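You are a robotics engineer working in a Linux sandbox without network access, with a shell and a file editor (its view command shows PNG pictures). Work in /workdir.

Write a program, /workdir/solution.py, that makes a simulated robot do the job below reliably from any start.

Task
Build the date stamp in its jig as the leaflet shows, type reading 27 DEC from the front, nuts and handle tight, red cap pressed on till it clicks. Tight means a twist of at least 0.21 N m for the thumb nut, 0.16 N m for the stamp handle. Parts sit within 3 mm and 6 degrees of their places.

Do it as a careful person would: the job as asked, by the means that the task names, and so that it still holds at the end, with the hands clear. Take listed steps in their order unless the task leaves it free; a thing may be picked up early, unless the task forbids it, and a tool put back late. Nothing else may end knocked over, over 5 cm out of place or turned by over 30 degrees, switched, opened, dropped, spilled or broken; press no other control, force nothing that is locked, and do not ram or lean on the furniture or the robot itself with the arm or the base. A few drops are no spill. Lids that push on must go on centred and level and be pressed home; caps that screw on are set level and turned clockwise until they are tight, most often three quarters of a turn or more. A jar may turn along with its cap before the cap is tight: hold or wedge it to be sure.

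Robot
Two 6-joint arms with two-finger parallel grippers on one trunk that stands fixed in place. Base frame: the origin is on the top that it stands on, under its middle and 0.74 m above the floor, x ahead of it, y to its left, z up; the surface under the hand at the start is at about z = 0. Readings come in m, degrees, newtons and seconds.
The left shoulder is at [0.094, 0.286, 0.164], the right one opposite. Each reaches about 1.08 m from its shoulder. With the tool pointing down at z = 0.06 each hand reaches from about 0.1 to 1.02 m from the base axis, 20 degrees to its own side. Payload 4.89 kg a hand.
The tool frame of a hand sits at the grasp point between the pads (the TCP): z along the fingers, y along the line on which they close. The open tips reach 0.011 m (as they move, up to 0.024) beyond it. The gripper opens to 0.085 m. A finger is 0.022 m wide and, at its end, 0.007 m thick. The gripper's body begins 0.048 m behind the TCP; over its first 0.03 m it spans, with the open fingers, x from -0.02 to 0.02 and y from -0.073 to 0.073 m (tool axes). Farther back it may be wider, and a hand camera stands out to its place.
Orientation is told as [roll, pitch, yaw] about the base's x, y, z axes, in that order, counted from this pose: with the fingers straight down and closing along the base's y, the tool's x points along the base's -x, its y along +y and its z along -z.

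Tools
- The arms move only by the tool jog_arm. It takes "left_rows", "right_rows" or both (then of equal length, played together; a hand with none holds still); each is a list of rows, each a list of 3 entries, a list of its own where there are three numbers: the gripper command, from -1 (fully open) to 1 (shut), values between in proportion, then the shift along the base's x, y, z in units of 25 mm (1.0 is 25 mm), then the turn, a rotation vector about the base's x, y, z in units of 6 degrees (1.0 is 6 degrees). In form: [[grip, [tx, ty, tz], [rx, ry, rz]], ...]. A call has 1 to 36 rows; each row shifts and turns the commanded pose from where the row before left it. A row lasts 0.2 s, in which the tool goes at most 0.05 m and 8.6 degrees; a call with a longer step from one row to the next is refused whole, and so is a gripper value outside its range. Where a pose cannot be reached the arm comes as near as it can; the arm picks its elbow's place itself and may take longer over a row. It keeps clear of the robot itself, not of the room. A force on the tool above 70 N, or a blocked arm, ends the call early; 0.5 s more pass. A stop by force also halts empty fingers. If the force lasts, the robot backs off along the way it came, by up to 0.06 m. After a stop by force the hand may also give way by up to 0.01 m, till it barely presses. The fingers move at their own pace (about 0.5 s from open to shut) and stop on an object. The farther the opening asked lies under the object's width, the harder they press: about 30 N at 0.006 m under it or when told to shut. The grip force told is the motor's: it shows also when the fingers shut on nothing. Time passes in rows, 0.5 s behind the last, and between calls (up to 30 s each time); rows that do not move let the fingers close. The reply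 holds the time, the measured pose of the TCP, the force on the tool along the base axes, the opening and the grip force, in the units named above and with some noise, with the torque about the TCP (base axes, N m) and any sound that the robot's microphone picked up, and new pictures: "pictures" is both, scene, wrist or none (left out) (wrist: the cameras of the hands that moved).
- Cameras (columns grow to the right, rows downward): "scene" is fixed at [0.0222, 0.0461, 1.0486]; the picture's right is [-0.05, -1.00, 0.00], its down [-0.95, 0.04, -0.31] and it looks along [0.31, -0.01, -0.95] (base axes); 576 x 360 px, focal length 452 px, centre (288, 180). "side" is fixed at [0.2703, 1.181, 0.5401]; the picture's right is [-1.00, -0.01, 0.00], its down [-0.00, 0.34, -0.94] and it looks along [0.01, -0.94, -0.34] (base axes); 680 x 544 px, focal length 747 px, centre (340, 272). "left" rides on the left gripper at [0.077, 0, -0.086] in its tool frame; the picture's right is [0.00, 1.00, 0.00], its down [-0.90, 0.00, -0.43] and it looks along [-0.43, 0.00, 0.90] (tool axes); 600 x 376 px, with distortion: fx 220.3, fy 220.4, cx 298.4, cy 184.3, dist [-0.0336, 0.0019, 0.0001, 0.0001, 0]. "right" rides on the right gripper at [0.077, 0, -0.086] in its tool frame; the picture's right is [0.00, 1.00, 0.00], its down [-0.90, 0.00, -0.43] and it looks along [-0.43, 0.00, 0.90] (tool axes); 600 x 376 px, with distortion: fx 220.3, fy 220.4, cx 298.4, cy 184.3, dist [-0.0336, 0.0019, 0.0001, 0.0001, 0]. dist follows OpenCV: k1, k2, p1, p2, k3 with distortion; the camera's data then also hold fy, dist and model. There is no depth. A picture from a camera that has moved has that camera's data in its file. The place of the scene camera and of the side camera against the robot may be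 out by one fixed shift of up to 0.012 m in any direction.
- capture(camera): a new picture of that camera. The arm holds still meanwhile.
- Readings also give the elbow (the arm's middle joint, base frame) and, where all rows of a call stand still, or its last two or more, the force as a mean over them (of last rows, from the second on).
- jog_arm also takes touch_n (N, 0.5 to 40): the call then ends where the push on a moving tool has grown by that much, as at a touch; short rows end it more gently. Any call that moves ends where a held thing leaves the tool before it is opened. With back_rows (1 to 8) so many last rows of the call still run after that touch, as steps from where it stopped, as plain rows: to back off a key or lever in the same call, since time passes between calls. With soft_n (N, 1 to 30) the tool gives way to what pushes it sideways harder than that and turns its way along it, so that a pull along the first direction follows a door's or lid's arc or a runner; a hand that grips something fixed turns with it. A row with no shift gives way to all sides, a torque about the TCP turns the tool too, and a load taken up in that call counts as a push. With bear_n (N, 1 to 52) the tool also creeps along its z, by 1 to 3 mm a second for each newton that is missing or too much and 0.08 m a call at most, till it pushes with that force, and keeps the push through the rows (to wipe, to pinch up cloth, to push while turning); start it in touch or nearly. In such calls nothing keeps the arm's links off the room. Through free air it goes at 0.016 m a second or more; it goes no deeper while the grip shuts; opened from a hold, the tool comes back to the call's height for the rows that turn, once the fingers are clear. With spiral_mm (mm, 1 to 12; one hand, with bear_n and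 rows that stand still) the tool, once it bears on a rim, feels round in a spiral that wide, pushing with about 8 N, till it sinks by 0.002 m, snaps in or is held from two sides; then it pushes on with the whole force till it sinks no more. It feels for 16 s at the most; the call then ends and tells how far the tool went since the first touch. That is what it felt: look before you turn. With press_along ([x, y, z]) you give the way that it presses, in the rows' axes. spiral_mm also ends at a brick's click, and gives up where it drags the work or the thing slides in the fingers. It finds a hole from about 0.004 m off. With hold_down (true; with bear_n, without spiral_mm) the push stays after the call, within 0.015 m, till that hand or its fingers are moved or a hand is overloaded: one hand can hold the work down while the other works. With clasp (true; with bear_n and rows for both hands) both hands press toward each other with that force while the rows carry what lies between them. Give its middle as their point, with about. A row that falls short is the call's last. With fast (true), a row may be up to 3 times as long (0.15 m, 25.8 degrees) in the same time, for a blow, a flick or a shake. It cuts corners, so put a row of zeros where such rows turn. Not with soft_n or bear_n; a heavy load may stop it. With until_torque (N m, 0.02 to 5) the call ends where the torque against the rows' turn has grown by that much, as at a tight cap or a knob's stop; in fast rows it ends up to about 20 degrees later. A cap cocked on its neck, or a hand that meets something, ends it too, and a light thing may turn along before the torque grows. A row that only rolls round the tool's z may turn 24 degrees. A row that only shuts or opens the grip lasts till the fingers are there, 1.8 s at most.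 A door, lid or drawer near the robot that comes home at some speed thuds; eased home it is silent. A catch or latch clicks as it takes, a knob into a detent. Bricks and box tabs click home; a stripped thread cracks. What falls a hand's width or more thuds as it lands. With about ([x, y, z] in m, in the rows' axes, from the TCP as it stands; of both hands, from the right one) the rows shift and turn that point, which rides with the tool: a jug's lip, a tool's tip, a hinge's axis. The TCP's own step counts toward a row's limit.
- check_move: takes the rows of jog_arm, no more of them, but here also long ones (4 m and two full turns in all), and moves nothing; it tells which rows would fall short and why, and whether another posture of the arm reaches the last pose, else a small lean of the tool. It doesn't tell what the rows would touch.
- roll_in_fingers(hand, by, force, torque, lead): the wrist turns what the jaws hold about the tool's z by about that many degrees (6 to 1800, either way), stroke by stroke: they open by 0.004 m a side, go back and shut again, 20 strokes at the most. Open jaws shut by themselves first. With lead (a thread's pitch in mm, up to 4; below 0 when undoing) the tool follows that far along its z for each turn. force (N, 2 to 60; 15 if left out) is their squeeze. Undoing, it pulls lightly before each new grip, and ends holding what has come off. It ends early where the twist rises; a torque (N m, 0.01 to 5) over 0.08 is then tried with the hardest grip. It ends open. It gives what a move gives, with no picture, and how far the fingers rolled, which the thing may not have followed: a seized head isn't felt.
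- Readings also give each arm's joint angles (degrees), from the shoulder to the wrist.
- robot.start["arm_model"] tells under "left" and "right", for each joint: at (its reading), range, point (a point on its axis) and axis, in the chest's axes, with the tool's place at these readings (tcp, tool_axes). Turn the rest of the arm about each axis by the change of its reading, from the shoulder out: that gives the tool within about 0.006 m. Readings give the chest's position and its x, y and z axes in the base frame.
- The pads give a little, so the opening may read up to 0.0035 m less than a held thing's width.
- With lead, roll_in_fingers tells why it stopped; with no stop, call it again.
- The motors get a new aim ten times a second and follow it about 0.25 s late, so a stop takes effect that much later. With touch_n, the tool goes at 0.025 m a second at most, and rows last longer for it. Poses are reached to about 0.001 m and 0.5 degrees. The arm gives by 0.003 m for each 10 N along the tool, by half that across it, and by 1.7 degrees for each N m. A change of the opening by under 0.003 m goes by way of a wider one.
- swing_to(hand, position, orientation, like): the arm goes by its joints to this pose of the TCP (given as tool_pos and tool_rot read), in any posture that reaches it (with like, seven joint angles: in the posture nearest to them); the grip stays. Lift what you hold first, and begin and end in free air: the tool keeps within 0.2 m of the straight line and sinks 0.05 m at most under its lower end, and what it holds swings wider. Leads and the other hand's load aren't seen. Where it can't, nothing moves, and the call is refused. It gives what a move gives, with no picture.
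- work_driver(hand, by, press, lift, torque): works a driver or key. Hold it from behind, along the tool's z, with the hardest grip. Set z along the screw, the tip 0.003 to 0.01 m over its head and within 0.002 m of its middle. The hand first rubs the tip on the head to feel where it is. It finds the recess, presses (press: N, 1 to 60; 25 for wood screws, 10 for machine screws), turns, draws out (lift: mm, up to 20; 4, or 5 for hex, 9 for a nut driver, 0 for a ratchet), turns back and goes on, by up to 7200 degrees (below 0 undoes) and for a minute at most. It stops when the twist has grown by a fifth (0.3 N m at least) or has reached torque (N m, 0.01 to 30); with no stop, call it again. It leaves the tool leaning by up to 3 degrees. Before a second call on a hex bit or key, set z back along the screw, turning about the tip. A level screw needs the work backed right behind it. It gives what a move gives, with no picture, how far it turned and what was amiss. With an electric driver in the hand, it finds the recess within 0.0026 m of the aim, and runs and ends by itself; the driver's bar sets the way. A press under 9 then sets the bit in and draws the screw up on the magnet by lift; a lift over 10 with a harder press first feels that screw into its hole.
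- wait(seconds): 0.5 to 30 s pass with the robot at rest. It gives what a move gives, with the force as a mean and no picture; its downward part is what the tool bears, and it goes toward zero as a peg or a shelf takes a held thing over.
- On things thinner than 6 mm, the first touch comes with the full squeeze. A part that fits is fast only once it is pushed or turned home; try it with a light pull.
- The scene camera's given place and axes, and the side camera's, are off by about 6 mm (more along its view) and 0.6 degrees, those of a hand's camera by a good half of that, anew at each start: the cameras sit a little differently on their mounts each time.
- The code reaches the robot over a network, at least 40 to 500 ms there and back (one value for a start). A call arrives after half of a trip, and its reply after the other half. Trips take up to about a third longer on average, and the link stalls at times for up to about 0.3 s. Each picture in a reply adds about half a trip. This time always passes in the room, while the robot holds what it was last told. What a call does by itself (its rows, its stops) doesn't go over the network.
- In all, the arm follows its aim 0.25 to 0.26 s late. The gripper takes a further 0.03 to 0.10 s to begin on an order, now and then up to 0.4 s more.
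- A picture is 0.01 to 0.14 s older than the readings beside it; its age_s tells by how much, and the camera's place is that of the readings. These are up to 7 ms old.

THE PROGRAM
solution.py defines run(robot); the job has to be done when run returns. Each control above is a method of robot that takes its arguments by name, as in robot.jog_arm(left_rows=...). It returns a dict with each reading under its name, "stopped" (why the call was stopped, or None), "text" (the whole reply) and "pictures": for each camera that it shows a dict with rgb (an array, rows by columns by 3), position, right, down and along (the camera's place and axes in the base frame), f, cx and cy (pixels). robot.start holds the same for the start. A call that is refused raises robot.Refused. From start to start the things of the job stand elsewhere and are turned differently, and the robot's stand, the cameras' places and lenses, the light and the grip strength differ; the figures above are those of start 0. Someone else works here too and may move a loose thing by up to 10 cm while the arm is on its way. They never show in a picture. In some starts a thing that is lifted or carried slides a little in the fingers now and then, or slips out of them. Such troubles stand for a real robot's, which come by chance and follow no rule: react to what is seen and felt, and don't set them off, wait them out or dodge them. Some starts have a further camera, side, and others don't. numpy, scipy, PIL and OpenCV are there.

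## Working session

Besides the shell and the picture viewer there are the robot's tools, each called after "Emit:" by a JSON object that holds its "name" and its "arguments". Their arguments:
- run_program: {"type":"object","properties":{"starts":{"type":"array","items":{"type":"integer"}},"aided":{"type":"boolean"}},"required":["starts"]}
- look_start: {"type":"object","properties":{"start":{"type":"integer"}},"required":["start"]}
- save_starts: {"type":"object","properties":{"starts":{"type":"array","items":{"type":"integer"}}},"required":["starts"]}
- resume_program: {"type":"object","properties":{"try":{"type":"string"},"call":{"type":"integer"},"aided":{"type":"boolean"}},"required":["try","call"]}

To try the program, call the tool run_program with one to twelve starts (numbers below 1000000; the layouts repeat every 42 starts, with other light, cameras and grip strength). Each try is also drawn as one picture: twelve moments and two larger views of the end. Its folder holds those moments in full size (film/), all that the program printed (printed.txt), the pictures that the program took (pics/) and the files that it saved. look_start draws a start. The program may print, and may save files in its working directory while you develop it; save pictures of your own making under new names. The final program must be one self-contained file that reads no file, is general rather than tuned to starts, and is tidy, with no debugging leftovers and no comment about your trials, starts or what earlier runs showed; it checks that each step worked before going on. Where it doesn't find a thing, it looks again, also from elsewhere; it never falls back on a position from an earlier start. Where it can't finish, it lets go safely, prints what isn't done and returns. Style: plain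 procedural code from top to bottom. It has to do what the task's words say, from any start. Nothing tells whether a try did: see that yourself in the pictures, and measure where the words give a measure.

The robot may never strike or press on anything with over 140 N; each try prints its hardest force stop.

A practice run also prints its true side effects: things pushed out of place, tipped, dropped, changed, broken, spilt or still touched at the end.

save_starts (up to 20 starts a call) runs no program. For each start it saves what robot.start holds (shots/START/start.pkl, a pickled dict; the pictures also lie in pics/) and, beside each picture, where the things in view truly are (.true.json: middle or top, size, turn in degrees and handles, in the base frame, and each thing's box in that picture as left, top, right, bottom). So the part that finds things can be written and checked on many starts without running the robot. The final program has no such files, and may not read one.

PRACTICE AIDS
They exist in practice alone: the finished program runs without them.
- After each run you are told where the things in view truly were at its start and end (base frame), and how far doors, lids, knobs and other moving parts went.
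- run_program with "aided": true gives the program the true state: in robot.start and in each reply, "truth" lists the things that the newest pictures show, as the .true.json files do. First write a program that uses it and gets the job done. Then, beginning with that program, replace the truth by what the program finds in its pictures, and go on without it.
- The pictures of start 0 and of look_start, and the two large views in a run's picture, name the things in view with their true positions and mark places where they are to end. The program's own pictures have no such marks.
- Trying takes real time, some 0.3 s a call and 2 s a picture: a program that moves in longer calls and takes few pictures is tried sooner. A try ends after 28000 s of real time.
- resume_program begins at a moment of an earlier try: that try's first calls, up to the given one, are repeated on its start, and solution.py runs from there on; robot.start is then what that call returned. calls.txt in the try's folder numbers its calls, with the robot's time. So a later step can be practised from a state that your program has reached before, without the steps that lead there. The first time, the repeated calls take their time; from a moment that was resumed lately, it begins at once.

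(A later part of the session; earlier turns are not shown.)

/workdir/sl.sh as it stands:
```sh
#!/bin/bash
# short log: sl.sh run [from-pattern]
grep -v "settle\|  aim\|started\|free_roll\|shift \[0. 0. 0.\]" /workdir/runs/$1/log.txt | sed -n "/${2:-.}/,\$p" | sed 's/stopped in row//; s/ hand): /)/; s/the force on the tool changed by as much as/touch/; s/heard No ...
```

Emit:
{"name": "run_program", "arguments": {"starts": [79,71,80,77,70,44,50,69], "aided": true}}

```text
start 79: the program ran to its end; ended at 914 s after 760 calls; force stops 0; side effects: none; picture: runs/019_start79/film.png
truly, at the start (base frame, m): type block letter c middle [0.226, 0.364, 0.026], turned -100.0 degrees; type block seven middle [0.108, 0.248, 0.02], turned -55.0 degrees; type block letter e middle [0.206, 0.252, 0.026], turned -100.0 degrees; type block two middle [0.333, 0.057, 0.02], turned -75.0 degrees; type block letter d middle [0.272, 0.279, 0.026], turned -100.0 degrees; stamp top plate middle [0.123, -0.27, 0.011], turned -85.0 degrees; thumb nut middle [0.185, -0.132, 0.016], turned -162.0 degrees; thumb nut middle [0.18, -0.205, 0.016], turned -90.0 degrees; stamp handle middle [0.18, -0.265, 0.045], turned -90.0 degrees; red handle cap middle [0.18, -0.323, 0.016], turned -90.0 degrees; green staff t-shirt middle [0.457, 0.193, 0.044]; stamp frame middle [0.21, 0.045, 0.048], turned -90.0 degrees; door lever middle [0.676, 0.861, 0.281], turned to -0.0 degrees (shut 0.0, open 40.0); blue stamp jig middle [0.21, 0.045, 0.014], turned -90.0 degrees; type block five middle [0.265, 0.242, 0.026], turned -100.0 degrees; date stamp leaflet middle [0.472, -0.282, 0.133], turned -84.0 degrees
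truly, at the end (base frame, m): type block letter c middle [0.209, -0.008, 0.034], turned -90.0 degrees; type block seven middle [0.21, 0.074, 0.034], turned -90.0 degrees; type block letter e middle [0.209, 0.016, 0.034], turned -90.0 degrees; type block two middle [0.21, 0.098, 0.034], turned -90.0 degrees; type block letter d middle [0.21, 0.04, 0.034], turned -90.0 degrees; stamp top plate middle [0.123, -0.27, 0.011], turned -85.0 degrees; thumb nut middle [0.185, -0.132, 0.016], turned -162.0 degrees; thumb nut middle [0.18, -0.205, 0.016], turned -90.0 degrees; stamp handle middle [0.18, -0.265, 0.045], turned -90.0 degrees; red handle cap middle [0.18, -0.323, 0.016], turned -90.0 degrees; date stamp leaflet middle [0.472, -0.282, 0.133], turned -84.0 degrees; type block letter n middle [0.278, 0.316, 0.026], turned -100.0 degrees; type case middle [0.245, 0.303, 0.013], turned -100.0 degrees; type block one middle [0.212, 0.289, 0.026], turned -100.0 degrees; type block five middle [0.265, 0.242, 0.026], turned -100.0 degrees; green staff t-shirt middle [0.457, 0.193, 0.044]
truly, parts that move: door lever turns from 0 (shut) to 40 (open) degrees: -0 at the start, -0 to -0 on the way, -0 at the end
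type block 2: fitted
type block 7: fitted
type block D: fitted
type block E: fitted
type block C: fitted
top plate: no hand gets at the plate; looking again
top plate: no hand gets at the plate; looking again
top plate: no hand gets at the plate; looking again
top plate: no hand gets at the plate; looking again
top plate: no hand gets at the plate; looking again
top plate: no hand gets at the plate; looking again
top plate: no hand gets at the plate; looking again
top plate: no hand gets at the plate; looking again
top plate: no hand gets at the plate; looking again
top plate: no hand gets at the plate; looking again
top plate: no hand gets at the plate; looking again
top plate: no hand gets at the plate; looking again
top plate: no hand gets at the plate; looking again
top plate: no hand gets at the plate; looking again
top plate: no hand gets at the plate; looking again
top plate: no hand gets at the plate; looking again
Stopped: the top plate would not go to its place. Not done: top plate, left thumb nut, right thumb nut, handle, red cap.

start 71: the program ran to its end; ended at 1579 s after 1151 calls; force stops 0; side effects: stamp handle on the floor; picture: runs/019_start71/film.png
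truly, at the start (base frame, m): type block letter c middle [0.277, 0.252, 0.026], turned -75.0 degrees; type block seven middle [0.486, 0.228, 0.02], turned 95.0 degrees; type block letter e middle [0.307, 0.142, 0.026], turned -75.0 degrees; type block two middle [0.436, 0.156, 0.02], turned -5.0 degrees; type block letter d middle [0.355, 0.194, 0.026], turned -75.0 degrees; stamp top plate middle [0.202, -0.458, 0.011], turned 86.0 degrees; thumb nut middle [0.28, -0.247, 0.016], turned -90.0 degrees; thumb nut middle [0.28, -0.305, 0.016], turned -90.0 degrees; stamp handle middle [0.28, -0.365, 0.045], turned -90.0 degrees; red handle cap middle [0.269, -0.433, 0.016], turned 24.0 degrees; light switch rocker middle [0.736, 0.4, 0.453], turned to 7.0 degrees (shut -7.0, open 7.0); date stamp leaflet middle [0.55, -0.349, 0.133], turned -90.0 degrees; green staff t-shirt middle [0.557, 0.093, 0.044]; stamp parts board middle [0.31, -0.335, 0.011], turned -90.0 degrees; stamp frame middle [0.31, -0.055, 0.048], turned -90.0 degrees; type block letter n middle [0.345, 0.231, 0.026], turned -75.0 degrees
truly, at the end (base frame, m): type block letter c middle [0.311, -0.108, 0.034], turned -90.0 degrees; type block seven middle [0.311, -0.026, 0.034], turned -90.0 degrees; type block letter e middle [0.31, -0.084, 0.034], turned -90.0 degrees; type block two middle [0.31, -0.002, 0.034], turned -90.0 degrees; type block letter d middle [0.31, -0.06, 0.034], turned -90.0 degrees; stamp top plate middle [0.311, -0.054, 0.064], turned 90.0 degrees; thumb nut middle [0.31, 0.028, 0.069], turned 145.0 degrees; thumb nut middle [0.311, -0.136, 0.069], turned 159.0 degrees; stamp handle middle [-0.086, -0.467, -0.725], turned -116.0 degrees; red handle cap middle [0.269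, -0.433, 0.016], turned 23.0 degrees; date stamp leaflet middle [0.55, -0.349, 0.133], turned -90.0 degrees; stamp parts board middle [0.31, -0.335, 0.011], turned -90.0 degrees; type block letter n middle [0.344, 0.231, 0.026], turned -75.0 degrees; light switch rocker middle [0.736, 0.4, 0.453], turned to 7.0 degrees (shut -7.0, open 7.0); type case middle [0.32, 0.205, 0.013], turned -75.0 degrees; type block one middle [0.296, 0.178, 0.026], turned -75.0 degrees
truly, parts that move: light switch rocker turns from -7 (shut) to 7 (open) degrees: 7 at the start, 7 to 7 on the way, 7 at the end
type block 2: fitted
type block 7: fitted
type block D: fitted
type block E: fitted
type block C: fitted
top plate: fitted
left thumb nut: fitted
right thumb nut: the nut slipped out of the fingers; looking again
right thumb nut: fitted
handle: the handle slipped out of the fingers; looking again
handle: the handle is not where it was; looking again
handle: the handle is not where it was; looking again
handle: the handle is not where it was; looking again
handle: the handle is not where it was; looking again
handle: the handle is not where it was; looking again
handle: the handle is not where it was; looking again
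handle: the handle is not where it was; looking again
handle: the handle is not where it was; looking again
handle: the handle is not where it was; looking again
Stopped: the handle would not go to its place. Not done: handle, red cap.

start 80: the program ran to its end; ended at 1300 s after 707 calls; force stops 0; side effects: none; picture: runs/019_start80/film.png
truly, at the start (base frame, m): type block letter c middle [0.18, 0.297, 0.026], turned -90.0 degrees; type block seven middle [0.316, 0.264, 0.02], turned -18.0 degrees; type block letter e middle [0.18, 0.183, 0.026], turned -90.0 degrees; type block two middle [0.229, 0.137, 0.012], turned -79.0 degrees; type block letter d middle [0.24, 0.221, 0.026], turned -90.0 degrees; stamp top plate middle [0.316, -0.301, 0.015], turned 114.0 degrees; thumb nut middle [0.178, -0.211, 0.016], turned -177.0 degrees; thumb nut middle [0.18, -0.255, 0.016], turned -90.0 degrees; stamp handle middle [0.18, -0.315, 0.045], turned -90.0 degrees; red handle cap middle [0.19, -0.364, 0.016], turned 178.0 degrees; date stamp leaflet middle [0.491, -0.262, 0.133], turned -88.0 degrees; green staff t-shirt middle [0.457, 0.143, 0.044]; type block letter n middle [0.24, 0.259, 0.026], turned -90.0 degrees; type block five middle [0.24, 0.183, 0.026], turned -90.0 degrees; type case middle [0.21, 0.24, 0.013], turned -90.0 degrees; type block one middle [0.18, 0.221, 0.026], turned -90.0 degrees
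truly, at the end (base frame, m): type block letter c middle [0.211, -0.058, 0.034], turned -90.0 degrees; type block seven middle [0.21, 0.024, 0.034], turned -90.0 degrees; type block letter e middle [0.211, -0.034, 0.034], turned -90.0 degrees; type block two middle [0.21, 0.048, 0.034], turned -90.0 degrees; type block letter d middle [0.21, -0.01, 0.034], turned -90.0 degrees; stamp top plate middle [0.21, -0.005, 0.064], turned -90.0 degrees; thumb nut middle [0.21, 0.077, 0.069], turned -88.0 degrees; thumb nut middle [0.211, -0.087, 0.069], turned -26.0 degrees; stamp handle middle [0.21, -0.005, 0.099], turned 27.0 degrees; red handle cap middle [0.21, -0.005, 0.136], turned 7.0 degrees; date stamp leaflet middle [0.491, -0.262, 0.133], turned -88.0 degrees; type block letter n middle [0.24, 0.259, 0.026], turned -90.0 degrees; stamp parts board middle [0.21, -0.285, 0.011], turned -90.0 degrees; type case middle [0.21, 0.24, 0.013], turned -90.0 degrees; green staff t-shirt middle [0.457, 0.143, 0.044]; type block five middle [0.24, 0.183, 0.026], turned -90.0 degrees
type block 2: fitted
type block 7: fitted
type block D: fitted
type block E: fitted
type block C: fitted
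top plate: fitted
left thumb nut: fitted
right thumb nut: fitted
handle: fitted
red cap: fitted

start 77: the program ran to its end; ended at 1073 s after 652 calls; force stops 0; side effects: none; picture: runs/019_start77/film.png
truly, at the start (base frame, m): type block letter c middle [0.33, 0.247, 0.026], turned -90.0 degrees; type block seven middle [0.269, 0.12, 0.02], turned 171.0 degrees; type block letter e middle [0.33, 0.133, 0.026], turned -90.0 degrees; type block two middle [0.465, 0.154, 0.01], turned -159.0 degrees; type block letter d middle [0.39, 0.171, 0.026], turned -90.0 degrees; stamp top plate middle [0.488, -0.174, 0.011], turned 73.0 degrees; thumb nut middle [0.338, -0.222, 0.016], turned -153.0 degrees; thumb nut middle [0.33, -0.305, 0.016], turned -90.0 degrees; stamp handle middle [0.33, -0.365, 0.045], turned -90.0 degrees; date stamp leaflet middle [0.644, -0.333, 0.133], turned -91.0 degrees; green staff t-shirt middle [0.607, 0.093, 0.044]; type block letter n middle [0.39, 0.209, 0.026], turned -90.0 degrees; stamp parts board middle [0.36, -0.335, 0.011], turned -90.0 degrees; type block five middle [0.39, 0.133, 0.026], turned -90.0 degrees; type case middle [0.36, 0.19, 0.013], turned -90.0 degrees; type block one middle [0.33, 0.171, 0.026], turned -90.0 degrees
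truly, at the end (base frame, m): type block letter c middle [0.36, -0.108, 0.034], turned -90.0 degrees; type block seven middle [0.359, -0.026, 0.034], turned -90.0 degrees; type block letter e middle [0.36, -0.084, 0.034], turned -90.0 degrees; type block two middle [0.359, -0.002, 0.034], turned -90.0 degrees; type block letter d middle [0.359, -0.06, 0.034], turned -90.0 degrees; stamp top plate middle [0.36, -0.055, 0.064], turned 90.0 degrees; thumb nut middle [0.359, 0.027, 0.069], turned -36.0 degrees; thumb nut middle [0.36, -0.137, 0.069], turned -129.0 degrees; stamp handle middle [0.36, -0.055, 0.099], turned 132.0 degrees; red handle cap middle [0.36, -0.055, 0.136], turned 114.0 degrees; stamp parts board middle [0.36, -0.335, 0.011], turned -90.0 degrees; date stamp leaflet middle [0.644, -0.333, 0.133], turned -91.0 degrees; type block letter n middle [0.39, 0.209, 0.026], turned -90.0 degrees; type case middle [0.36, 0.19, 0.013], turned -90.0 degrees; type block one middle [0.33, 0.171, 0.026], turned -90.0 degrees; light switch rocker middle [0.785, 0.4, 0.453], turned to 7.0 degrees (shut -7.0, open 7.0)
truly, parts that move: light switch rocker turns from -7 (shut) to 7 (open) degrees: 7 at the start, 7 to 7 on the way, 7 at the end
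type block 2: the block slipped out of the fingers; looking again
type block 2: fitted
type block 7: fitted
type block D: fitted
type block E: fitted
type block C: fitted
top plate: fitted
left thumb nut: fitted
right thumb nut: fitted
handle: fitted
red cap: fitted

start 70: the program ran to its end; ended at 2197 s after 1515 calls; force stops 0; side effects: none; picture: runs/019_start70/film.png
truly, at the start (base frame, m): type block letter c middle [0.18, 0.247, 0.026], turned -90.0 degrees; type block seven middle [0.272, 0.303, 0.02], turned 53.0 degrees; type block letter e middle [0.18, 0.133, 0.026], turned -90.0 degrees; type block two middle [0.333, 0.187, 0.02], turned -69.0 degrees; type block letter d middle [0.24, 0.171, 0.026], turned -90.0 degrees; stamp top plate middle [0.287, -0.018, 0.011], turned 88.0 degrees; thumb nut middle [0.161, -0.239, 0.016], turned -154.0 degrees; thumb nut middle [0.168, -0.298, 0.016], turned 58.0 degrees; stamp handle middle [0.18, -0.365, 0.045], turned -90.0 degrees; date stamp leaflet middle [0.471, -0.296, 0.133], turned -87.0 degrees; green staff t-shirt middle [0.457, 0.093, 0.044]; type block letter n middle [0.24, 0.209, 0.026], turned -90.0 degrees; type block five middle [0.24, 0.133, 0.026], turned -90.0 degrees; stamp parts board middle [0.21, -0.335, 0.011], turned -90.0 degrees
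truly, at the end (base frame, m): type block letter c middle [0.21, -0.108, 0.034], turned -90.0 degrees; type block seven middle [0.21, -0.026, 0.034], turned -90.0 degrees; type block letter e middle [0.21, -0.084, 0.034], turned -90.0 degrees; type block two middle [0.21, -0.002, 0.034], turned -90.0 degrees; type block letter d middle [0.21, -0.06, 0.034], turned -90.0 degrees; stamp top plate middle [0.21, -0.055, 0.064], turned 90.0 degrees; thumb nut middle [0.209, 0.027, 0.069], turned -41.0 degrees; thumb nut middle [0.21, -0.137, 0.069], turned -176.0 degrees; stamp handle middle [0.21, -0.055, 0.099], turned 4.0 degrees; red handle cap middle [0.17, -0.46, 0.012], turned -65.0 degrees; date stamp leaflet middle [0.471, -0.296, 0.133], turned -87.0 degrees; stamp parts board middle [0.209, -0.335, 0.011], turned -90.0 degrees; type block letter n middle [0.24, 0.209, 0.026], turned -90.0 degrees; type case middle [0.21, 0.19, 0.013], turned -90.0 degrees; type block one middle [0.18, 0.171, 0.026], turned -90.0 degrees
truly, parts that move: door lever turns from 0 (shut) to 40 (open) degrees: -0 at the start, -0 to -0 on the way, -0 at the end
type block 2: fitted
type block 7: fitted
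type block D: fitted
type block E: fitted
type block C: fitted
top plate: the plate has moved; looking again
top plate: fitted
left thumb nut: fitted
right thumb nut: the nut slipped out of the fingers; looking again
right thumb nut: fitted
handle: the handle slipped out of the fingers; looking again
handle: the handle is not where it was; looking again
handle: the handle is not where it was; looking again
handle: the handle slipped out of the fingers; looking again
handle: the handle slipped out of the fingers; looking again
handle: fitted
red cap: no hand gets at the cap; looking again
red cap: no hand gets at the cap; looking again
red cap: no hand gets at the cap; looking again
red cap: no hand gets at the cap; looking again
red cap: no hand gets at the cap; looking again
red cap: no hand gets at the cap; looking again
red cap: no hand gets at the cap; looking again
red cap: no hand gets at the cap; looking again
red cap: no hand gets at the cap; looking again
red cap: no hand gets at the cap; looking again
red cap: no hand gets at the cap; looking again
red cap: no hand gets at the cap; looking again
red cap: no hand gets at the cap; looking again
red cap: no hand gets at the cap; looking again
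red cap: no hand gets at the cap; looking again
red cap: no hand gets at the cap; looking again
Stopped: the red cap would not go to its place. Not done: red cap.

start 44: the program ran to its end; ended at 1016 s after 722 calls; force stops 0; side effects: none; picture: runs/019_start44/film.png
truly, at the start (base frame, m): type block letter c middle [0.184, 0.242, 0.026], turned -85.0 degrees; type block seven middle [0.126, 0.11, 0.02], turned 119.0 degrees; type block letter e middle [0.194, 0.128, 0.026], turned -85.0 degrees; type block two middle [0.206, 0.312, 0.02], turned -36.0 degrees; type block letter d middle [0.251, 0.172, 0.026], turned -85.0 degrees; stamp top plate middle [0.334, -0.192, 0.011], turned 107.0 degrees; thumb nut middle [0.16, -0.234, 0.016], turned -85.0 degrees; thumb nut middle [0.165, -0.292, 0.016], turned -85.0 degrees; stamp handle middle [0.171, -0.352, 0.045], turned -85.0 degrees; red handle cap middle [0.15, -0.488, 0.008], turned 61.0 degrees; green staff t-shirt middle [0.457, 0.093, 0.044]; date stamp leaflet middle [0.501, -0.327, 0.133], turned -91.0 degrees; type block five middle [0.254, 0.134, 0.026], turned -85.0 degrees; type block letter n middle [0.247, 0.209, 0.026], turned -85.0 degrees; type case middle [0.219, 0.188, 0.013], turned -85.0 degrees; type block one middle [0.191, 0.166, 0.026], turned -85.0 degrees
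truly, at the end (base frame, m): type block letter c middle [0.211, -0.108, 0.034], turned -90.0 degrees; type block seven middle [0.21, -0.026, 0.034], turned -90.0 degrees; type block letter e middle [0.21, -0.084, 0.034], turned -90.0 degrees; type block two middle [0.21, -0.002, 0.034], turned -90.0 degrees; type block letter d middle [0.21, -0.06, 0.034], turned -90.0 degrees; stamp top plate middle [0.21, -0.055, 0.064], turned -90.0 degrees; thumb nut middle [0.21, 0.027, 0.069], turned -24.0 degrees; thumb nut middle [0.21, -0.137, 0.069], turned -143.0 degrees; stamp handle middle [0.21, -0.055, 0.099], turned -123.0 degrees; red handle cap middle [0.21, -0.055, 0.136], turned -67.0 degrees; date stamp leaflet middle [0.501, -0.327, 0.133], turned -91.0 degrees; stamp parts board middle [0.198, -0.319, 0.011], turned -85.0 degrees; type block letter n middle [0.247, 0.209, 0.026], turned -85.0 degrees; type case middle [0.219, 0.188, 0.013], turned -85.0 degrees; type block five middle [0.254, 0.134, 0.026], turned -85.0 degrees; type block one middle [0.191, 0.166, 0.026], turned -85.0 degrees
type block 2: fitted
type block 7: fitted
type block D: fitted
type block E: fitted
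type block C: fitted
top plate: fitted
left thumb nut: fitted
right thumb nut: fitted
handle: fitted
red cap: fitted

start 50: the program ran to its end; ended at 1428 s after 926 calls; force stops 0; side effects: none; picture: runs/019_start50/film.png
truly, at the start (base frame, m): type block letter c middle [0.33, 0.347, 0.026], turned -90.0 degrees; type block seven middle [0.456, 0.266, 0.01], turned 10.0 degrees; type block letter e middle [0.33, 0.233, 0.026], turned -90.0 degrees; type block two middle [0.279, 0.161, 0.02], turned 97.0 degrees; type block letter d middle [0.39, 0.271, 0.026], turned -90.0 degrees; stamp top plate middle [0.257, -0.266, 0.011], turned 97.0 degrees; thumb nut middle [0.35, -0.161, 0.016], turned 88.0 degrees; thumb nut middle [0.33, -0.205, 0.016], turned -90.0 degrees; stamp handle middle [0.33, -0.265, 0.045], turned -90.0 degrees; red handle cap middle [0.33, -0.323, 0.016], turned -90.0 degrees; date stamp leaflet middle [0.615, -0.196, 0.133], turned -101.0 degrees; type block letter n middle [0.39, 0.309, 0.026], turned -90.0 degrees; stamp frame middle [0.36, 0.045, 0.048], turned -90.0 degrees; green staff t-shirt middle [0.607, 0.193, 0.044]; blue stamp jig middle [0.36, 0.045, 0.014], turned -90.0 degrees; type case middle [0.36, 0.29, 0.013], turned -90.0 degrees
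truly, at the end (base frame, m): type block letter c middle [0.36, -0.007, 0.034], turned -90.0 degrees; type block seven middle [0.359, 0.075, 0.034], turned -90.0 degrees; type block letter e middle [0.359, 0.017, 0.034], turned -90.0 degrees; type block two middle [0.359, 0.099, 0.034], turned -90.0 degrees; type block letter d middle [0.359, 0.041, 0.034], turned -90.0 degrees; stamp top plate middle [0.36, 0.046, 0.064], turned 90.0 degrees; thumb nut middle [0.359, 0.128, 0.069], turned 179.0 degrees; thumb nut middle [0.36, -0.036, 0.069], turned 93.0 degrees; stamp handle middle [0.36, 0.046, 0.099], turned 121.0 degrees; red handle cap middle [0.36, 0.046, 0.136], turned -37.0 degrees; type block letter n middle [0.39, 0.309, 0.026], turned -90.0 degrees; type block one middle [0.329, 0.271, 0.026], turned -90.0 degrees; type case middle [0.359, 0.29, 0.013], turned -90.0 degrees; type block five middle [0.389, 0.233, 0.026], turned -90.0 degrees; stamp parts board middle [0.36, -0.235, 0.011], turned -90.0 degrees; date stamp leaflet middle [0.615, -0.196, 0.133], turned -101.0 degrees
type block 2: fitted
type block 7: the block has moved; looking again
type block 7: the block is not where it was; looking again
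type block 7: the block is not where it was; looking again
type block 7: the block is not where it was; looking again
type block 7: no hand gets at the block; looking again
type block 7: no hand gets at the block; looking again
type block 7: fitted
type block D: fitted
type block E: fitted
type block C: fitted
top plate: the plate slipped out of the fingers; looking again
top plate: the plate has moved; looking again
top plate: fitted
left thumb nut: fitted
right thumb nut: fitted
handle: fitted
red cap: fitted

start 69: the program ran to its end; ended at 1217 s after 731 calls; force stops 0; side effects: none; picture: runs/019_start69/film.png
truly, at the start (base frame, m): type block letter c middle [0.206, 0.282, 0.026], turned -69.0 degrees; type block seven middle [0.128, 0.116, 0.02], turned -163.0 degrees; type block letter e middle [0.246, 0.175, 0.026], turned -69.0 degrees; type block two middle [0.36, 0.03, 0.02], turned -41.0 degrees; type block letter d middle [0.289, 0.232, 0.026], turned -69.0 degrees; stamp top plate middle [0.148, -0.266, 0.011], turned 66.0 degrees; thumb nut middle [0.235, -0.213, 0.012], turned 57.0 degrees; thumb nut middle [0.23, -0.305, 0.016], turned -90.0 degrees; stamp handle middle [0.23, -0.365, 0.045], turned -90.0 degrees; red handle cap middle [0.204, -0.492, 0.008], turned -170.0 degrees; date stamp leaflet middle [0.532, -0.309, 0.133], turned -92.0 degrees; green staff t-shirt middle [0.507, 0.093, 0.044]; stamp frame middle [0.26, -0.055, 0.048], turned -90.0 degrees; type block five middle [0.302, 0.196, 0.026], turned -69.0 degrees; blue stamp jig middle [0.26, -0.055, 0.014], turned -90.0 degrees; type block letter n middle [0.275, 0.267, 0.026], turned -69.0 degrees
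truly, at the end (base frame, m): type block letter c middle [0.261, -0.109, 0.034], turned -90.0 degrees; type block letter e middle [0.261, -0.085, 0.034], turned -90.0 degrees; type block letter d middle [0.26, -0.061, 0.034], turned -90.0 degrees; stamp top plate middle [0.261, -0.056, 0.064], turned 90.0 degrees; thumb nut middle [0.26, -0.138, 0.069], turned 85.0 degrees; thumb nut middle [0.261, 0.026, 0.069], turned 175.0 degrees; stamp handle middle [0.261, -0.056, 0.099], turned 63.0 degrees; red handle cap middle [0.261, -0.056, 0.136], turned 91.0 degrees; date stamp leaflet middle [0.532, -0.309, 0.133], turned -92.0 degrees; type block letter n middle [0.275, 0.268, 0.026], turned -69.0 degrees; stamp parts board middle [0.26, -0.335, 0.011], turned -90.0 degrees; type block five middle [0.302, 0.196, 0.026], turned -69.0 degrees; type case middle [0.254, 0.239, 0.013], turned -69.0 degrees; type block one middle [0.233, 0.211, 0.026], turned -69.0 degrees; candle rack middle [0.505, -0.315, 0.773], turned -90.0 degrees
type block 2: fitted
type block 7: fitted
type block D: fitted
type block E: fitted
type block C: fitted
top plate: fitted
left thumb nut: fitted
right thumb nut: fitted
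handle: fitted
red cap: fitted
```

```bash
cd /workdir; ./sl.sh 019_start71 "install handle" 190 | head -64; echo; ./sl.sh 019_start71 "install right thumb" 190 | head -16
```

```text
[587 838s] == install handle
[587 838s]  plan cpu 0.3 right direct=True plain=True w34 open52 cost-0.3 lean 0 roll 53 grip [ 0.   0.  68.1]
[595 845s]  sight v[109, 110] handle at [ 280.  -364.7   44. ] tilt 0 s0.51  ERR [ 0.   0.3 -1. ] tilt 0 cpu 0.9
[595 845s]  plan cpu 0.1 right direct=True plain=True w34 open52 cost-0.3 lean 0 roll 52 grip [ 0.   0.  68.1]
[599 848s]  confirm handle at [ 280.  -364.9   44.2] tilt 0 s0.53  ERR [ 0.   0.1 -0.8] tilt 0
[603 855s]  grasp width 33.6 in_hand [-0.3  0.  68.5]
[606 857s]    stop jog_arm {}  24 (right)the held thing left the tool; the commanded  F [-0.4, 0.1, -0.4] Tz 0.0 z 164.9  
[606 862s] lower_onto raised the handle slipped out of the fingers
[607 862s]    stop jog_arm {} None heard thud, thud F [0.3, 0.4, 0.1] Tz -0.04 z 204.9  
[617 873s] search_near cpu 0 [ 303.7 -120.6  132.7] []
[657 900s] survey cpu 44 {'left': 560, 'right': -676, 'back': 659} views 127
[657 900s]        jig at [309.4 -55.2  14. ] tilt 0 s0.00  ERR [-0.6 -0.2 -0. ] tilt 0
[657 900s]        frame at [309.5 -55.6  50.5] tilt 0 s0.00  ERR [-0.5 -0.6  2.5] tilt 0 dyaw -0.0
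[657 900s]        nut at [309.8  27.1  69.5] tilt 0 s0.75  ERR [-0.2  0.1  0.5] tilt 0
[657 900s]        plate at [309.5 -55.5  64.5] tilt 0 s0.78  ERR [-0.5 -0.5  0.5] tilt 0 dyaw -0.5
[657 900s]        blockD at [308.7 -60.8  34. ] tilt 0 s0.77 m0.91  ERR [-1.3 -0.8  0. ] tilt 0 dyaw -0.3
[657 900s]        blockE at [308.9 -84.9  34. ] tilt 0 s0.79 m0.92  ERR [-1.1 -0.9  0. ] tilt 0 dyaw 0.4
[657 900s]        blockC at [ 309.  -108.5   34. ] tilt 0 s0.75 m0.92  ERR [-2.  -0.5  0. ] tilt 0 dyaw 0.6
[657 900s]        block2 at [309.1  -2.7  34. ] tilt 0 s0.71 m0.93  ERR [-0.9 -0.7  0. ] tilt 0 dyaw 0.3
[657 900s]        block7 at [309.5 -26.7  34. ] tilt 0 s0.68 m0.93  ERR [-1.5 -0.7  0. ] tilt 0 dyaw -0.1
[657 900s]        nut at [ 309.4 -136.6   69.5] tilt 0 s0.72  ERR [-1.6  0.4  0.5] tilt 0
[657 900s]        board at [ 309.7 -335.4   10.5] tilt 0 s0.69  ERR [-0.3 -0.4 -0.5] tilt 0
[657 900s]        case at [319.9 204.6  13. ] tilt 0 s0.68  ERR [-0.1 -0.4  0. ] tilt 0
[657 900s]        leaflet at [ 552.1 -351.7  132.5] tilt 0 s0.57  ERR [ 2.1 -2.7 -0.5] tilt 0
[657 900s]        handle at [ 354.8 -419.4   -4.6] tilt 96 s0.47  ERR [ 74.8 -54.4 -49.6] tilt 0
[657 900s]        cap at [ 268.5 -433.3   15.5] tilt 0 s0.84  ERR [-0.5 -0.3 -0.5] tilt 0
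[657 900s]        plate at [301.2 -31.1  51.6] tilt 17 s0.53  ERR [ -9.8  22.9 -12.4] tilt 0 dyaw 0.3
[657 900s]        block5 at [363.9 157.5  26.1] tilt 0 s0.83 m0.88  ERR [-0.1 -0.5  0.1] tilt 0 dyaw -0.3
[657 900s]        block1 at [296.  178.4  25.9] tilt 0 s0.83 m0.92  ERR [-0.   0.4 -0.1] tilt 0 dyaw 0.2
[657 900s]        blockN at [343.8 230.6  26.4] tilt 0 s0.77 m0.87  ERR [-0.2 -0.4  0.4] tilt 0 dyaw -0.3
[657 900s]  plan cpu 0.8 None
[663 934s] sight raised the handle is not where it was
[703 962s] survey cpu 40 {'left': 560, 'right': -676, 'back': 659} views 141
[703 962s]        jig at [309.4 -55.2  14. ] tilt 0 s0.00  ERR [-0.6 -0.2 -0. ] tilt 0
[703 962s]        frame at [309.5 -55.6  50.5] tilt 0 s0.00  ERR [-0.5 -1.6  2.5] tilt 0 dyaw -0.0
[703 962s]        nut at [309.8  27.1  69.5] tilt 0 s0.75  ERR [-0.2 -0.9  0.5] tilt 0
[703 962s]        plate at [309.5 -55.5  64.5] tilt 0 s0.78  ERR [-1.5 -1.5  0.5] tilt 0 dyaw -0.5
[703 962s]        blockD at [308.7 -60.8  34. ] tilt 0 s0.77 m0.91  ERR [-1.3 -0.8  0. ] tilt 0 dyaw -0.3
[703 962s]        blockE at [308.9 -84.9  34. ] tilt 0 s0.79 m0.92  ERR [-1.1 -0.9  0. ] tilt 0 dyaw 0.4
[703 962s]        blockC at [ 309.  -108.5   34. ] tilt 0 s0.75 m0.92  ERR [-2.  -0.5  0. ] tilt 0 dyaw 0.6
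[703 962s]        block2 at [309.1  -2.7  34. ] tilt 0 s0.71 m0.93  ERR [-0.9 -0.7  0. ] tilt 0 dyaw 0.3
[703 962s]        block7 at [309.5 -26.7  34. ] tilt 0 s0.68 m0.93  ERR [-1.5 -0.7  0. ] tilt 0 dyaw -0.1
[703 962s]        nut at [ 309.4 -136.6   69.5] tilt 0 s0.72  ERR [-1.6 -0.6  0.5] tilt 0
[703 962s]        board at [ 309.6 -335.4   10.5] tilt 0 s0.69  ERR [-0.4 -0.4 -0.5] tilt 0
[703 962s]        case at [319.8 204.6  13. ] tilt 0 s0.68  ERR [-0.2 -0.4  0. ] tilt 0
[703 962s]        leaflet at [ 552.  -351.4  132.5] tilt 0 s0.60  ERR [ 2.  -2.4 -0.5] tilt 0
[703 962s]        handle at [ 313.2 -436.     4.1] tilt 91 s0.49  ERR [399.2  31.  729.1] tilt 81
[703 962s]        cap at [ 268.4 -433.5   15. ] tilt 0 s0.87  ERR [-0.6 -0.5 -1. ] tilt 0
[703 962s]        plate at [306.4 -36.3  50.1] tilt 24 s0.56  ERR [ -4.6  17.7 -13.9] tilt 0 dyaw 5.7
[703 962s]        block1 at [295.8 178.3  26.3] tilt 0 s0.81 m0.92  ERR [-0.2  0.3  0.3] tilt 0 dyaw 0.6
[703 962s]        block5 at [363.9 157.6  25.9] tilt 0 s0.81 m0.89  ERR [-0.1 -0.4 -0.1] tilt 0 dyaw -0.8
[703 962s]        blockN at [343.8 230.8  25.9] tilt 0 s0.73 m0.86  ERR [-0.2 -0.2 -0.1] tilt 0 dyaw -0.5
[703 962s]  plan cpu 0.5 None
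[709 996s] sight raised the handle is not where it was
[718 1002s] search_near cpu 4 [ 313.2 -436.     4.1] []
[758 1032s] survey cpu 48 {'left': 560, 'right': -676, 'back': 659} views 158
[758 1032s]        jig at [309.4 -55.2  14. ] tilt 0 s0.00  ERR [-0.6 -0.2 -0. ] tilt 0
[758 1032s]        frame at [309.5 -55.6  50.5] tilt 0 s0.00  ERR [-0.5 -1.6  2.5] tilt 0 dyaw -0.0
[758 1032s]        nut at [309.8  27.1  69.5] tilt 0 s0.75  ERR [-0.2 -0.9  0.5] tilt 0
[758 1032s]        plate at [309.5 -55.5  64.5] tilt 0 s0.78  ERR [-1.5 -1.5  0.5] tilt 0 dyaw -0.5
[758 1032s]        blockD at [308.7 -60.8  34. ] tilt 0 s0.77 m0.91  ERR [-1.3 -0.8  0. ] tilt 0 dyaw -0.3
[758 1032s]        blockE at [308.9 -84.9  34. ] tilt 0 s0.79 m0.92  ERR [-1.1 -0.9  0. ] tilt 0 dyaw 0.4
[758 1032s]        blockC at [ 309.  -108.5   34. ] tilt 0 s0.75 m0.92  ERR [-2.  -0.5  0. ] tilt 0 dyaw 0.6
[758 1032s]        block2 at [309.1  -2.7  34. ] tilt 0 s0.71 m0.93  ERR [-0.9 -0.7  0. ] tilt 0 dyaw 0.3

[371 488s] == install right thumb nut
[371 488s]  plan cpu 0.1 right direct=False plain=False w28 open46 cost6.4 lean 12 roll 69 grip [ 0.7  3.9 28.7]
[377 493s]  sight v[75, 76] nut at [ 279.8 -305.    15.5] tilt 0 s0.76  ERR [-0.2  0.  -0.5] tilt 0 cpu 0.2
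[377 493s]  plan cpu 0.1 right direct=False plain=False w28 open46 cost6.4 lean 12 roll 69 grip [ 0.7  3.9 28.7]
[381 496s]  confirm nut at [ 279.9 -304.9   15.5] tilt 0 s0.78  ERR [-0.1  0.1 -0.5] tilt 0
[385 502s]  grasp width 27.1 in_hand [-2.2  0.  29.8]
[390 508s]    stop jog_arm {'touch_n': 4}  13 (right)touch  F [0.4, 0.0, -0.5] Tz 0.01 z 29.6  
[393 515s]  set_down [ 366.7 -517.2   60.3] cpu 0.2
[393 515s]  plan cpu 0.2 right direct=True plain=True w28 open46 cost-0.3 lean 0 roll 124 grip [ 0.   0.  29.1]
[400 526s]  sight v[78, 79] nut at [ 364.5 -526.4    7.5] tilt 0 s0.78  ERR [-0.5  0.6 -0.5] tilt 0 cpu 0.2
[400 526s]  plan cpu 0.2 right direct=True plain=True w28 open46 cost-0.3 lean 0 roll -149 grip [ 0.   0.  29.1]
[404 529s]  confirm nut at [ 364.6 -526.5    7.5] tilt 0 s0.76  ERR [-0.4  0.5 -0.5] tilt 0
[407 534s]  grasp width 25.8 in_hand [ 0.1  0.  27.5]
[410 536s]    stop jog_arm {}  29 (right)the held thing left the tool; the commanded heard thud F [-0.2, -0.1, -0.3] Tz 0.0 z 126.7  
[410 543s] lower_onto raised the nut slipped out of the fingers
[421 550s] search_near cpu 0 [ 335.4 -325.1  106.7] ['nut at [ 340.9 -359.8   15.5] tilt 0 s0.79']
```

```bash
cd /workdir; ./sl.sh 019_start70 "install handle" 170 | grep -v "^.\{10,16\}        \(jig\|frame\|block\|nut\|plate\|case\|leaflet\|board\)" | head -100
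```

```text
[693 1033s] == install handle
[693 1033s]  plan cpu 0.3 right direct=False plain=False w34 open52 cost8.3 lean 35 roll -136 grip [ 3.8  6.5 65.8]
[699 1040s]  sight v[133, 134] handle at [ 179.4 -364.6   44.6] tilt 0 s0.57  ERR [-0.6  0.4 -0.4] tilt 0 cpu 0.2
[699 1040s]  plan cpu 0.1 right direct=False plain=False w34 open52 cost8.0 lean 24 roll -148 grip [10.2  3.7 64.6]
[703 1044s]  confirm handle at [ 179.4 -364.7   44.6] tilt 0 s0.58  ERR [-0.6  0.3 -0.4] tilt 0
[707 1051s]  grasp width 34.1 in_hand [16.3  0.  63.8]
[713 1070s]    stop jog_arm {'touch_n': 4}  12 (right)touch  F [0.5, 0.7, 0.5] Tz 0.0 z 65.3  
[715 1077s]  set_down [ 323.5 -485.9  157.8] cpu 0.8
[715 1077s]  plan cpu 0.2 right direct=True plain=True w34 open52 cost-0.3 lean 0 roll -74 grip [ 0.   0.  68.1]
[721 1084s]  sight v[136, 137] handle at [ 291.4 -526.1   36.3] tilt 0 s0.50  ERR [ 0.4 -0.1 -0.7] tilt 0 cpu 0.9
[721 1084s]  plan cpu 0.1 right direct=True plain=True w34 open52 cost-0.3 lean 0 roll 24 grip [ 0.   0.  68.1]
[725 1087s]  confirm handle at [ 291.5 -526.    36.3] tilt 0 s0.51  ERR [ 0.5  0.  -0.7] tilt 0
[729 1095s]  grasp width 33.4 in_hand [-0.6  0.  68.5]
[732 1097s]    stop jog_arm {}  18 (right)the held thing left the tool; the commanded  F [0.3, 0.4, 0.4] Tz 0.02 z 140.9  
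[732 1102s] lower_onto raised the handle slipped out of the fingers
[743 1112s] search_near cpu 15 [ 259.6 -328.7  108.7] ['handle at [ 317.4 -416.8   -3.5] tilt 8 s0.48']
[743 1112s]  plan cpu 0.0 right direct=False plain=False w34 open52 cost6.4 lean 10 roll 8 grip [ 2.7  0.  67.9]
[749 1133s] sight raised the handle is not where it was
[767 1149s]    route left [435.  288.4 338.6] None cpu 0.0
[784 1165s]    route right [ 435.  -304.4  337. ] None cpu 0.0
[784 1165s] survey cpu 49 {'left': 552, 'right': -676, 'back': 591} views 154
[784 1165s]        handle at [ 162.9 -448.6   -5.3] tilt 86 s0.50  ERR [-136.1  -40.6  -23.3] tilt 91
[784 1165s]  plan cpu 0.2 None
[790 1202s] sight raised the handle is not where it was
[799 1212s] search_near cpu 5 [ 162.9 -448.6   -5.3] ['handle at [ 299.  -408.7   17.9] tilt 91 s0.51']
[799 1212s]  plan cpu 0.5 right direct=False plain=False w34 open52 cost16.2 lean 21 roll 12 grip [-2.5 14.2 53.9]
[805 1223s]  sight v[159, 160] handle at [ 299.3 -408.2   17.5] tilt 91 s0.54  ERR [ 0.3 -0.2 -0.5] tilt 91 cpu 0.9
[805 1223s]  plan cpu 0.5 right direct=False plain=False w34 open52 cost16.2 lean 24 roll 19 grip [-2.5 14.2 53.9]
[809 1228s]  confirm handle at [ 299.4 -408.3   17.5] tilt 91 s0.54  ERR [ 0.4 -0.3 -0.5] tilt 91
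[812 1233s]  grasp width 33.2 in_hand [45.7  0.  32.2]
[815 1235s]    stop jog_arm {}  13 (right)the held thing left the tool; the commanded  F [-0.1, 0.3, 1.0] Tz -0.01 z 76.6  
[815 1240s] set_down raised the handle slipped out of the fingers
[834 1259s]    route left [435.  263.6 328.1] None cpu 0.0
[851 1275s]    route right [ 435.  -225.8  319.4] None cpu 0.0
[851 1275s] survey cpu 18 {'left': 552, 'right': -676, 'back': 592} views 172
[851 1275s]        handle at [ 313.8 -462.9   16. ] tilt 81 s0.55  ERR [-0.2  0.1  1. ] tilt 81
[851 1275s]        cap at [ 169.4 -460.7   11.4] tilt 25 s0.81  ERR [-0.6  0.3 -0.6] tilt 20
[851 1275s]  plan cpu 0.4 right direct=False plain=False w34 open50 cost10.4 lean 30 roll 39 grip [ 7.1 12.3 57.6]
[857 1299s]  sight v[172, 173] handle at [ 314.2 -462.6   15.6] tilt 82 s0.52  ERR [0.2 0.4 0.6] tilt 81 cpu 0.9
[857 1299s]  plan cpu 1.2 right direct=False plain=False w34 open50 cost16.0 lean 13 roll 66 grip [ 2.1 12.2 59.5]
[861 1305s]  confirm handle at [ 314.2 -462.5   15.3] tilt 82 s0.53  ERR [0.2 0.5 0.3] tilt 81
[864 1311s]  grasp width 33.8 in_hand [51.   0.  31.9]
[869 1316s]    stop jog_arm {'touch_n': 4}  14 (right)touch  F [-0.6, 0.1, -0.3] Tz -0.02 z 31.2  
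[871 1323s]  set_down [ 347.2 -509.9   99.7] cpu 0.4
[871 1323s]  plan cpu 0.4 right direct=False plain=False w34 open50 cost10.3 lean 30 roll 54 grip [ 7.1 12.3 57.6]
[877 1327s]  sight v[175, 176] handle at [ 315.2 -525.9   15.5] tilt 82 s0.52  ERR [0.2 0.1 0.5] tilt 81 cpu 1.0
[877 1327s]  plan cpu 0.4 right direct=False plain=False w34 open52 cost11.1 lean 33 roll 50 grip [ 8.9 15.5 60.2]
[881 1332s]  confirm handle at [ 315.2 -525.8   15.2] tilt 82 s0.54  ERR [0.2 0.2 0.2] tilt 81
[885 1340s]  grasp width 34.1 in_hand [39.2 -0.  48.8]
[890 1348s]    stop jog_arm {'touch_n': 4}  13 (right)touch  F [-0.1, 0.3, 0.4] Tz -0.01 z 60.5  
[892 1354s]  set_down [ 315.6 -417.3   89. ] cpu 0.4
[892 1354s]  plan cpu 0.1 right direct=True plain=True w34 open52 cost-0.2 lean 0 roll -47 grip [ 0.   0.  68.1]
[898 1360s]  sight v[178, 179] handle at [ 315.8 -475.7   36.3] tilt 0 s0.49  ERR [-0.2  0.3 -0.7] tilt 0 cpu 0.9
[898 1360s]  plan cpu 0.1 right direct=True plain=True w34 open52 cost-0.3 lean 0 roll -95 grip [ 0.   0.  68.1]
[902 1364s]  confirm handle at [ 315.5 -475.7   36.3] tilt 0 s0.49  ERR [-0.5  0.3 -0.7] tilt 0
[906 1371s]  grasp width 34.0 in_hand [ 0.5  0.  67.8]
[909 1373s]    stop jog_arm {}  26 (right)the held thing left the tool; the commanded  F [0.5, 0.0, 0.7] Tz -0.02 z 148.7  
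[909 1379s] lower_onto raised the handle slipped out of the fingers
[920 1389s] search_near cpu 11 [ 261.5 -257.9  117.2] ['handle at [ 338.8 -309.4    9.8] tilt 99 s0.50']
[920 1389s]  plan cpu 0.6 None
[926 1406s]  sight v[184, 185] handle at [ 330.8 -306.6   16.1] tilt 81 s0.47  ERR [ 3.8 -0.6  1.1] tilt 81 cpu 0.9
[926 1406s]  plan cpu 1.0 right direct=False plain=False w34 open52 cost16.4 lean 13 roll -17 grip [ 2.3 12.9 55. ]
[930 1412s]  confirm handle at [ 327.7 -305.8   15. ] tilt 81 s0.56  ERR [ 0.7  0.2 -0. ] tilt 81
[933 1418s]  grasp width 33.3 in_hand [55.   0.  13.6]
[938 1426s]    stop jog_arm {'touch_n': 4}  14 (right)touch  F [1.3, 0.2, -0.1] Tz 0.0 z 31.0  
[940 1432s]  set_down [ 329.5 -333.7  108.2] cpu 0.3
[940 1432s]  plan cpu 0.1 right direct=False plain=False w34 open52 cost9.3 lean 47 roll -43 grip [ 2.2 12.3 62.3]
[946 1438s]  sight v[187, 188] handle at [ 315.8 -325.9   14.9] tilt 82 s0.59  ERR [ 0.8  0.1 -0.1] tilt 81 cpu 0.9
[946 1438s]  plan cpu 0.1 right direct=False plain=False w34 open52 cost9.5 lean 47 roll -41 grip [ 2.2 12.3 62.3]
[950 1445s]  confirm handle at [ 315.8 -325.8   15.4] tilt 82 s0.56  ERR [0.8 0.2 0.4] tilt 81
[955 1453s]  grasp width 33.7 in_hand [25.6  0.  57.9]
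[960 1461s]    stop jog_arm {'touch_n': 4}  13 (right)touch  F [-0.3, -0.3, 0.6] Tz -0.01 z 62.2  
[962 1467s]  set_down [ 323.1 -285.8  103. ] cpu 0.3
[962 1467s]  plan cpu 0.2 right direct=True plain=True w34 open52 cost-0.2 lean 0 roll -91 grip [ 0.   0.  68.1]
[968 1472s]  sight v[190, 191] handle at [ 314.6 -326.2   36.3] tilt 0 s0.53  ERR [-0.4 -0.2 -0.7] tilt 0 cpu 0.2
[968 1472s]  plan cpu 0.1 right direct=True plain=True w34 open52 cost-0.3 lean 0 roll -132 grip [ 0.   0.  68.1]
[972 1476s]  confirm handle at [ 314.5 -326.1   36.3] tilt 0 s0.52  ERR [-0.5 -0.1 -0.7] tilt 0
[976 1483s]  grasp width 33.6 in_hand [-0.2  0.  68.2]
[986 1501s]    stop jog_arm {'touch_n': 4}  9 (right)touch   F [-1.5, -0.1, 0.1] Tz 0.01 z 135.2  
[986 1504s]  lower_onto True
[1004 1560s]    stop jog_arm {'until_torque': 0.08}  18 (right)snug; the co  F [1.1, -0.2, 0.0] Tz -0.17 z 130.0  
[1004 1564s]  run_down 8.1 z 130.0
[1005 1564s]    stop roll_in_fingers {'hand': 'right', 'by': 540, 'lead': 1.25, 'torque': 0.22} the twist at the wrist rose to the torque asked for  F [-0.5, 0.5, 0.6] Tz
[1005 1576s]  tighten True
[1013 1583s]  sits_right v[195, 196] True [0.9 0.4 0. ]  ERR [ 0.4  0.8 -0.7] tilt 0
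[1013 1583s] ==== step red cap real 2178 cpu 173
[1013 1583s] == install red cap
[1013 1583s]  plan cpu 0.6 None
[1014 1583s]    short: right hand : row 17, 19, 20 (row 17: the arm would meet the robot's body; short by 0.018 m and 2.0 degrees; no clear posture reaches the last po
[1015 1583s]    short: right hand : row 21, 22, 23 (row 21: the arm would meet the robot's body; short by 0.019 m and 0.0 degrees; no clear posture reaches the last po
[1016 1583s]    short: right hand : row 19, 20 (row 19: the arm would meet the robot's body; short by 0.008 m and 0.0 degrees; no clear posture reaches the last pose f
[1017 1583s]    short: right hand : row 24 (row 24: the arm would meet the robot's body; short by 0.008 m and 1.0 degrees; no clear posture reaches the last pose from 
[1017 1583s]    route right [ 235.2 -482.8  198.6] None cpu 0.3
[1023 1592s]  sight v[197, 198] cap at [ 170.7 -460.1   12.4] tilt 22 s0.84  ERR [ 0.7 -0.1  0.4] tilt 20 cpu 0.1
[1023 1592s]  plan cpu 0.4 None
[1023 1592s] grasp raised no hand gets at the cap
[1032 1600s] search_near cpu 0 [ 170.7 -460.1   12.4] ['cap at [ 170.2 -460.2   11.1] tilt 0 s0.77']
[1032 1600s]  plan cpu 0.5 None
[1038 1606s]  sight v[202, 203] cap at [ 170.  -458.9   10.5] tilt 0 s0.74  ERR [ 0.   1.1 -1.5] tilt 20 cpu 0.1
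[1038 1606s]  plan cpu 0.5 None
```

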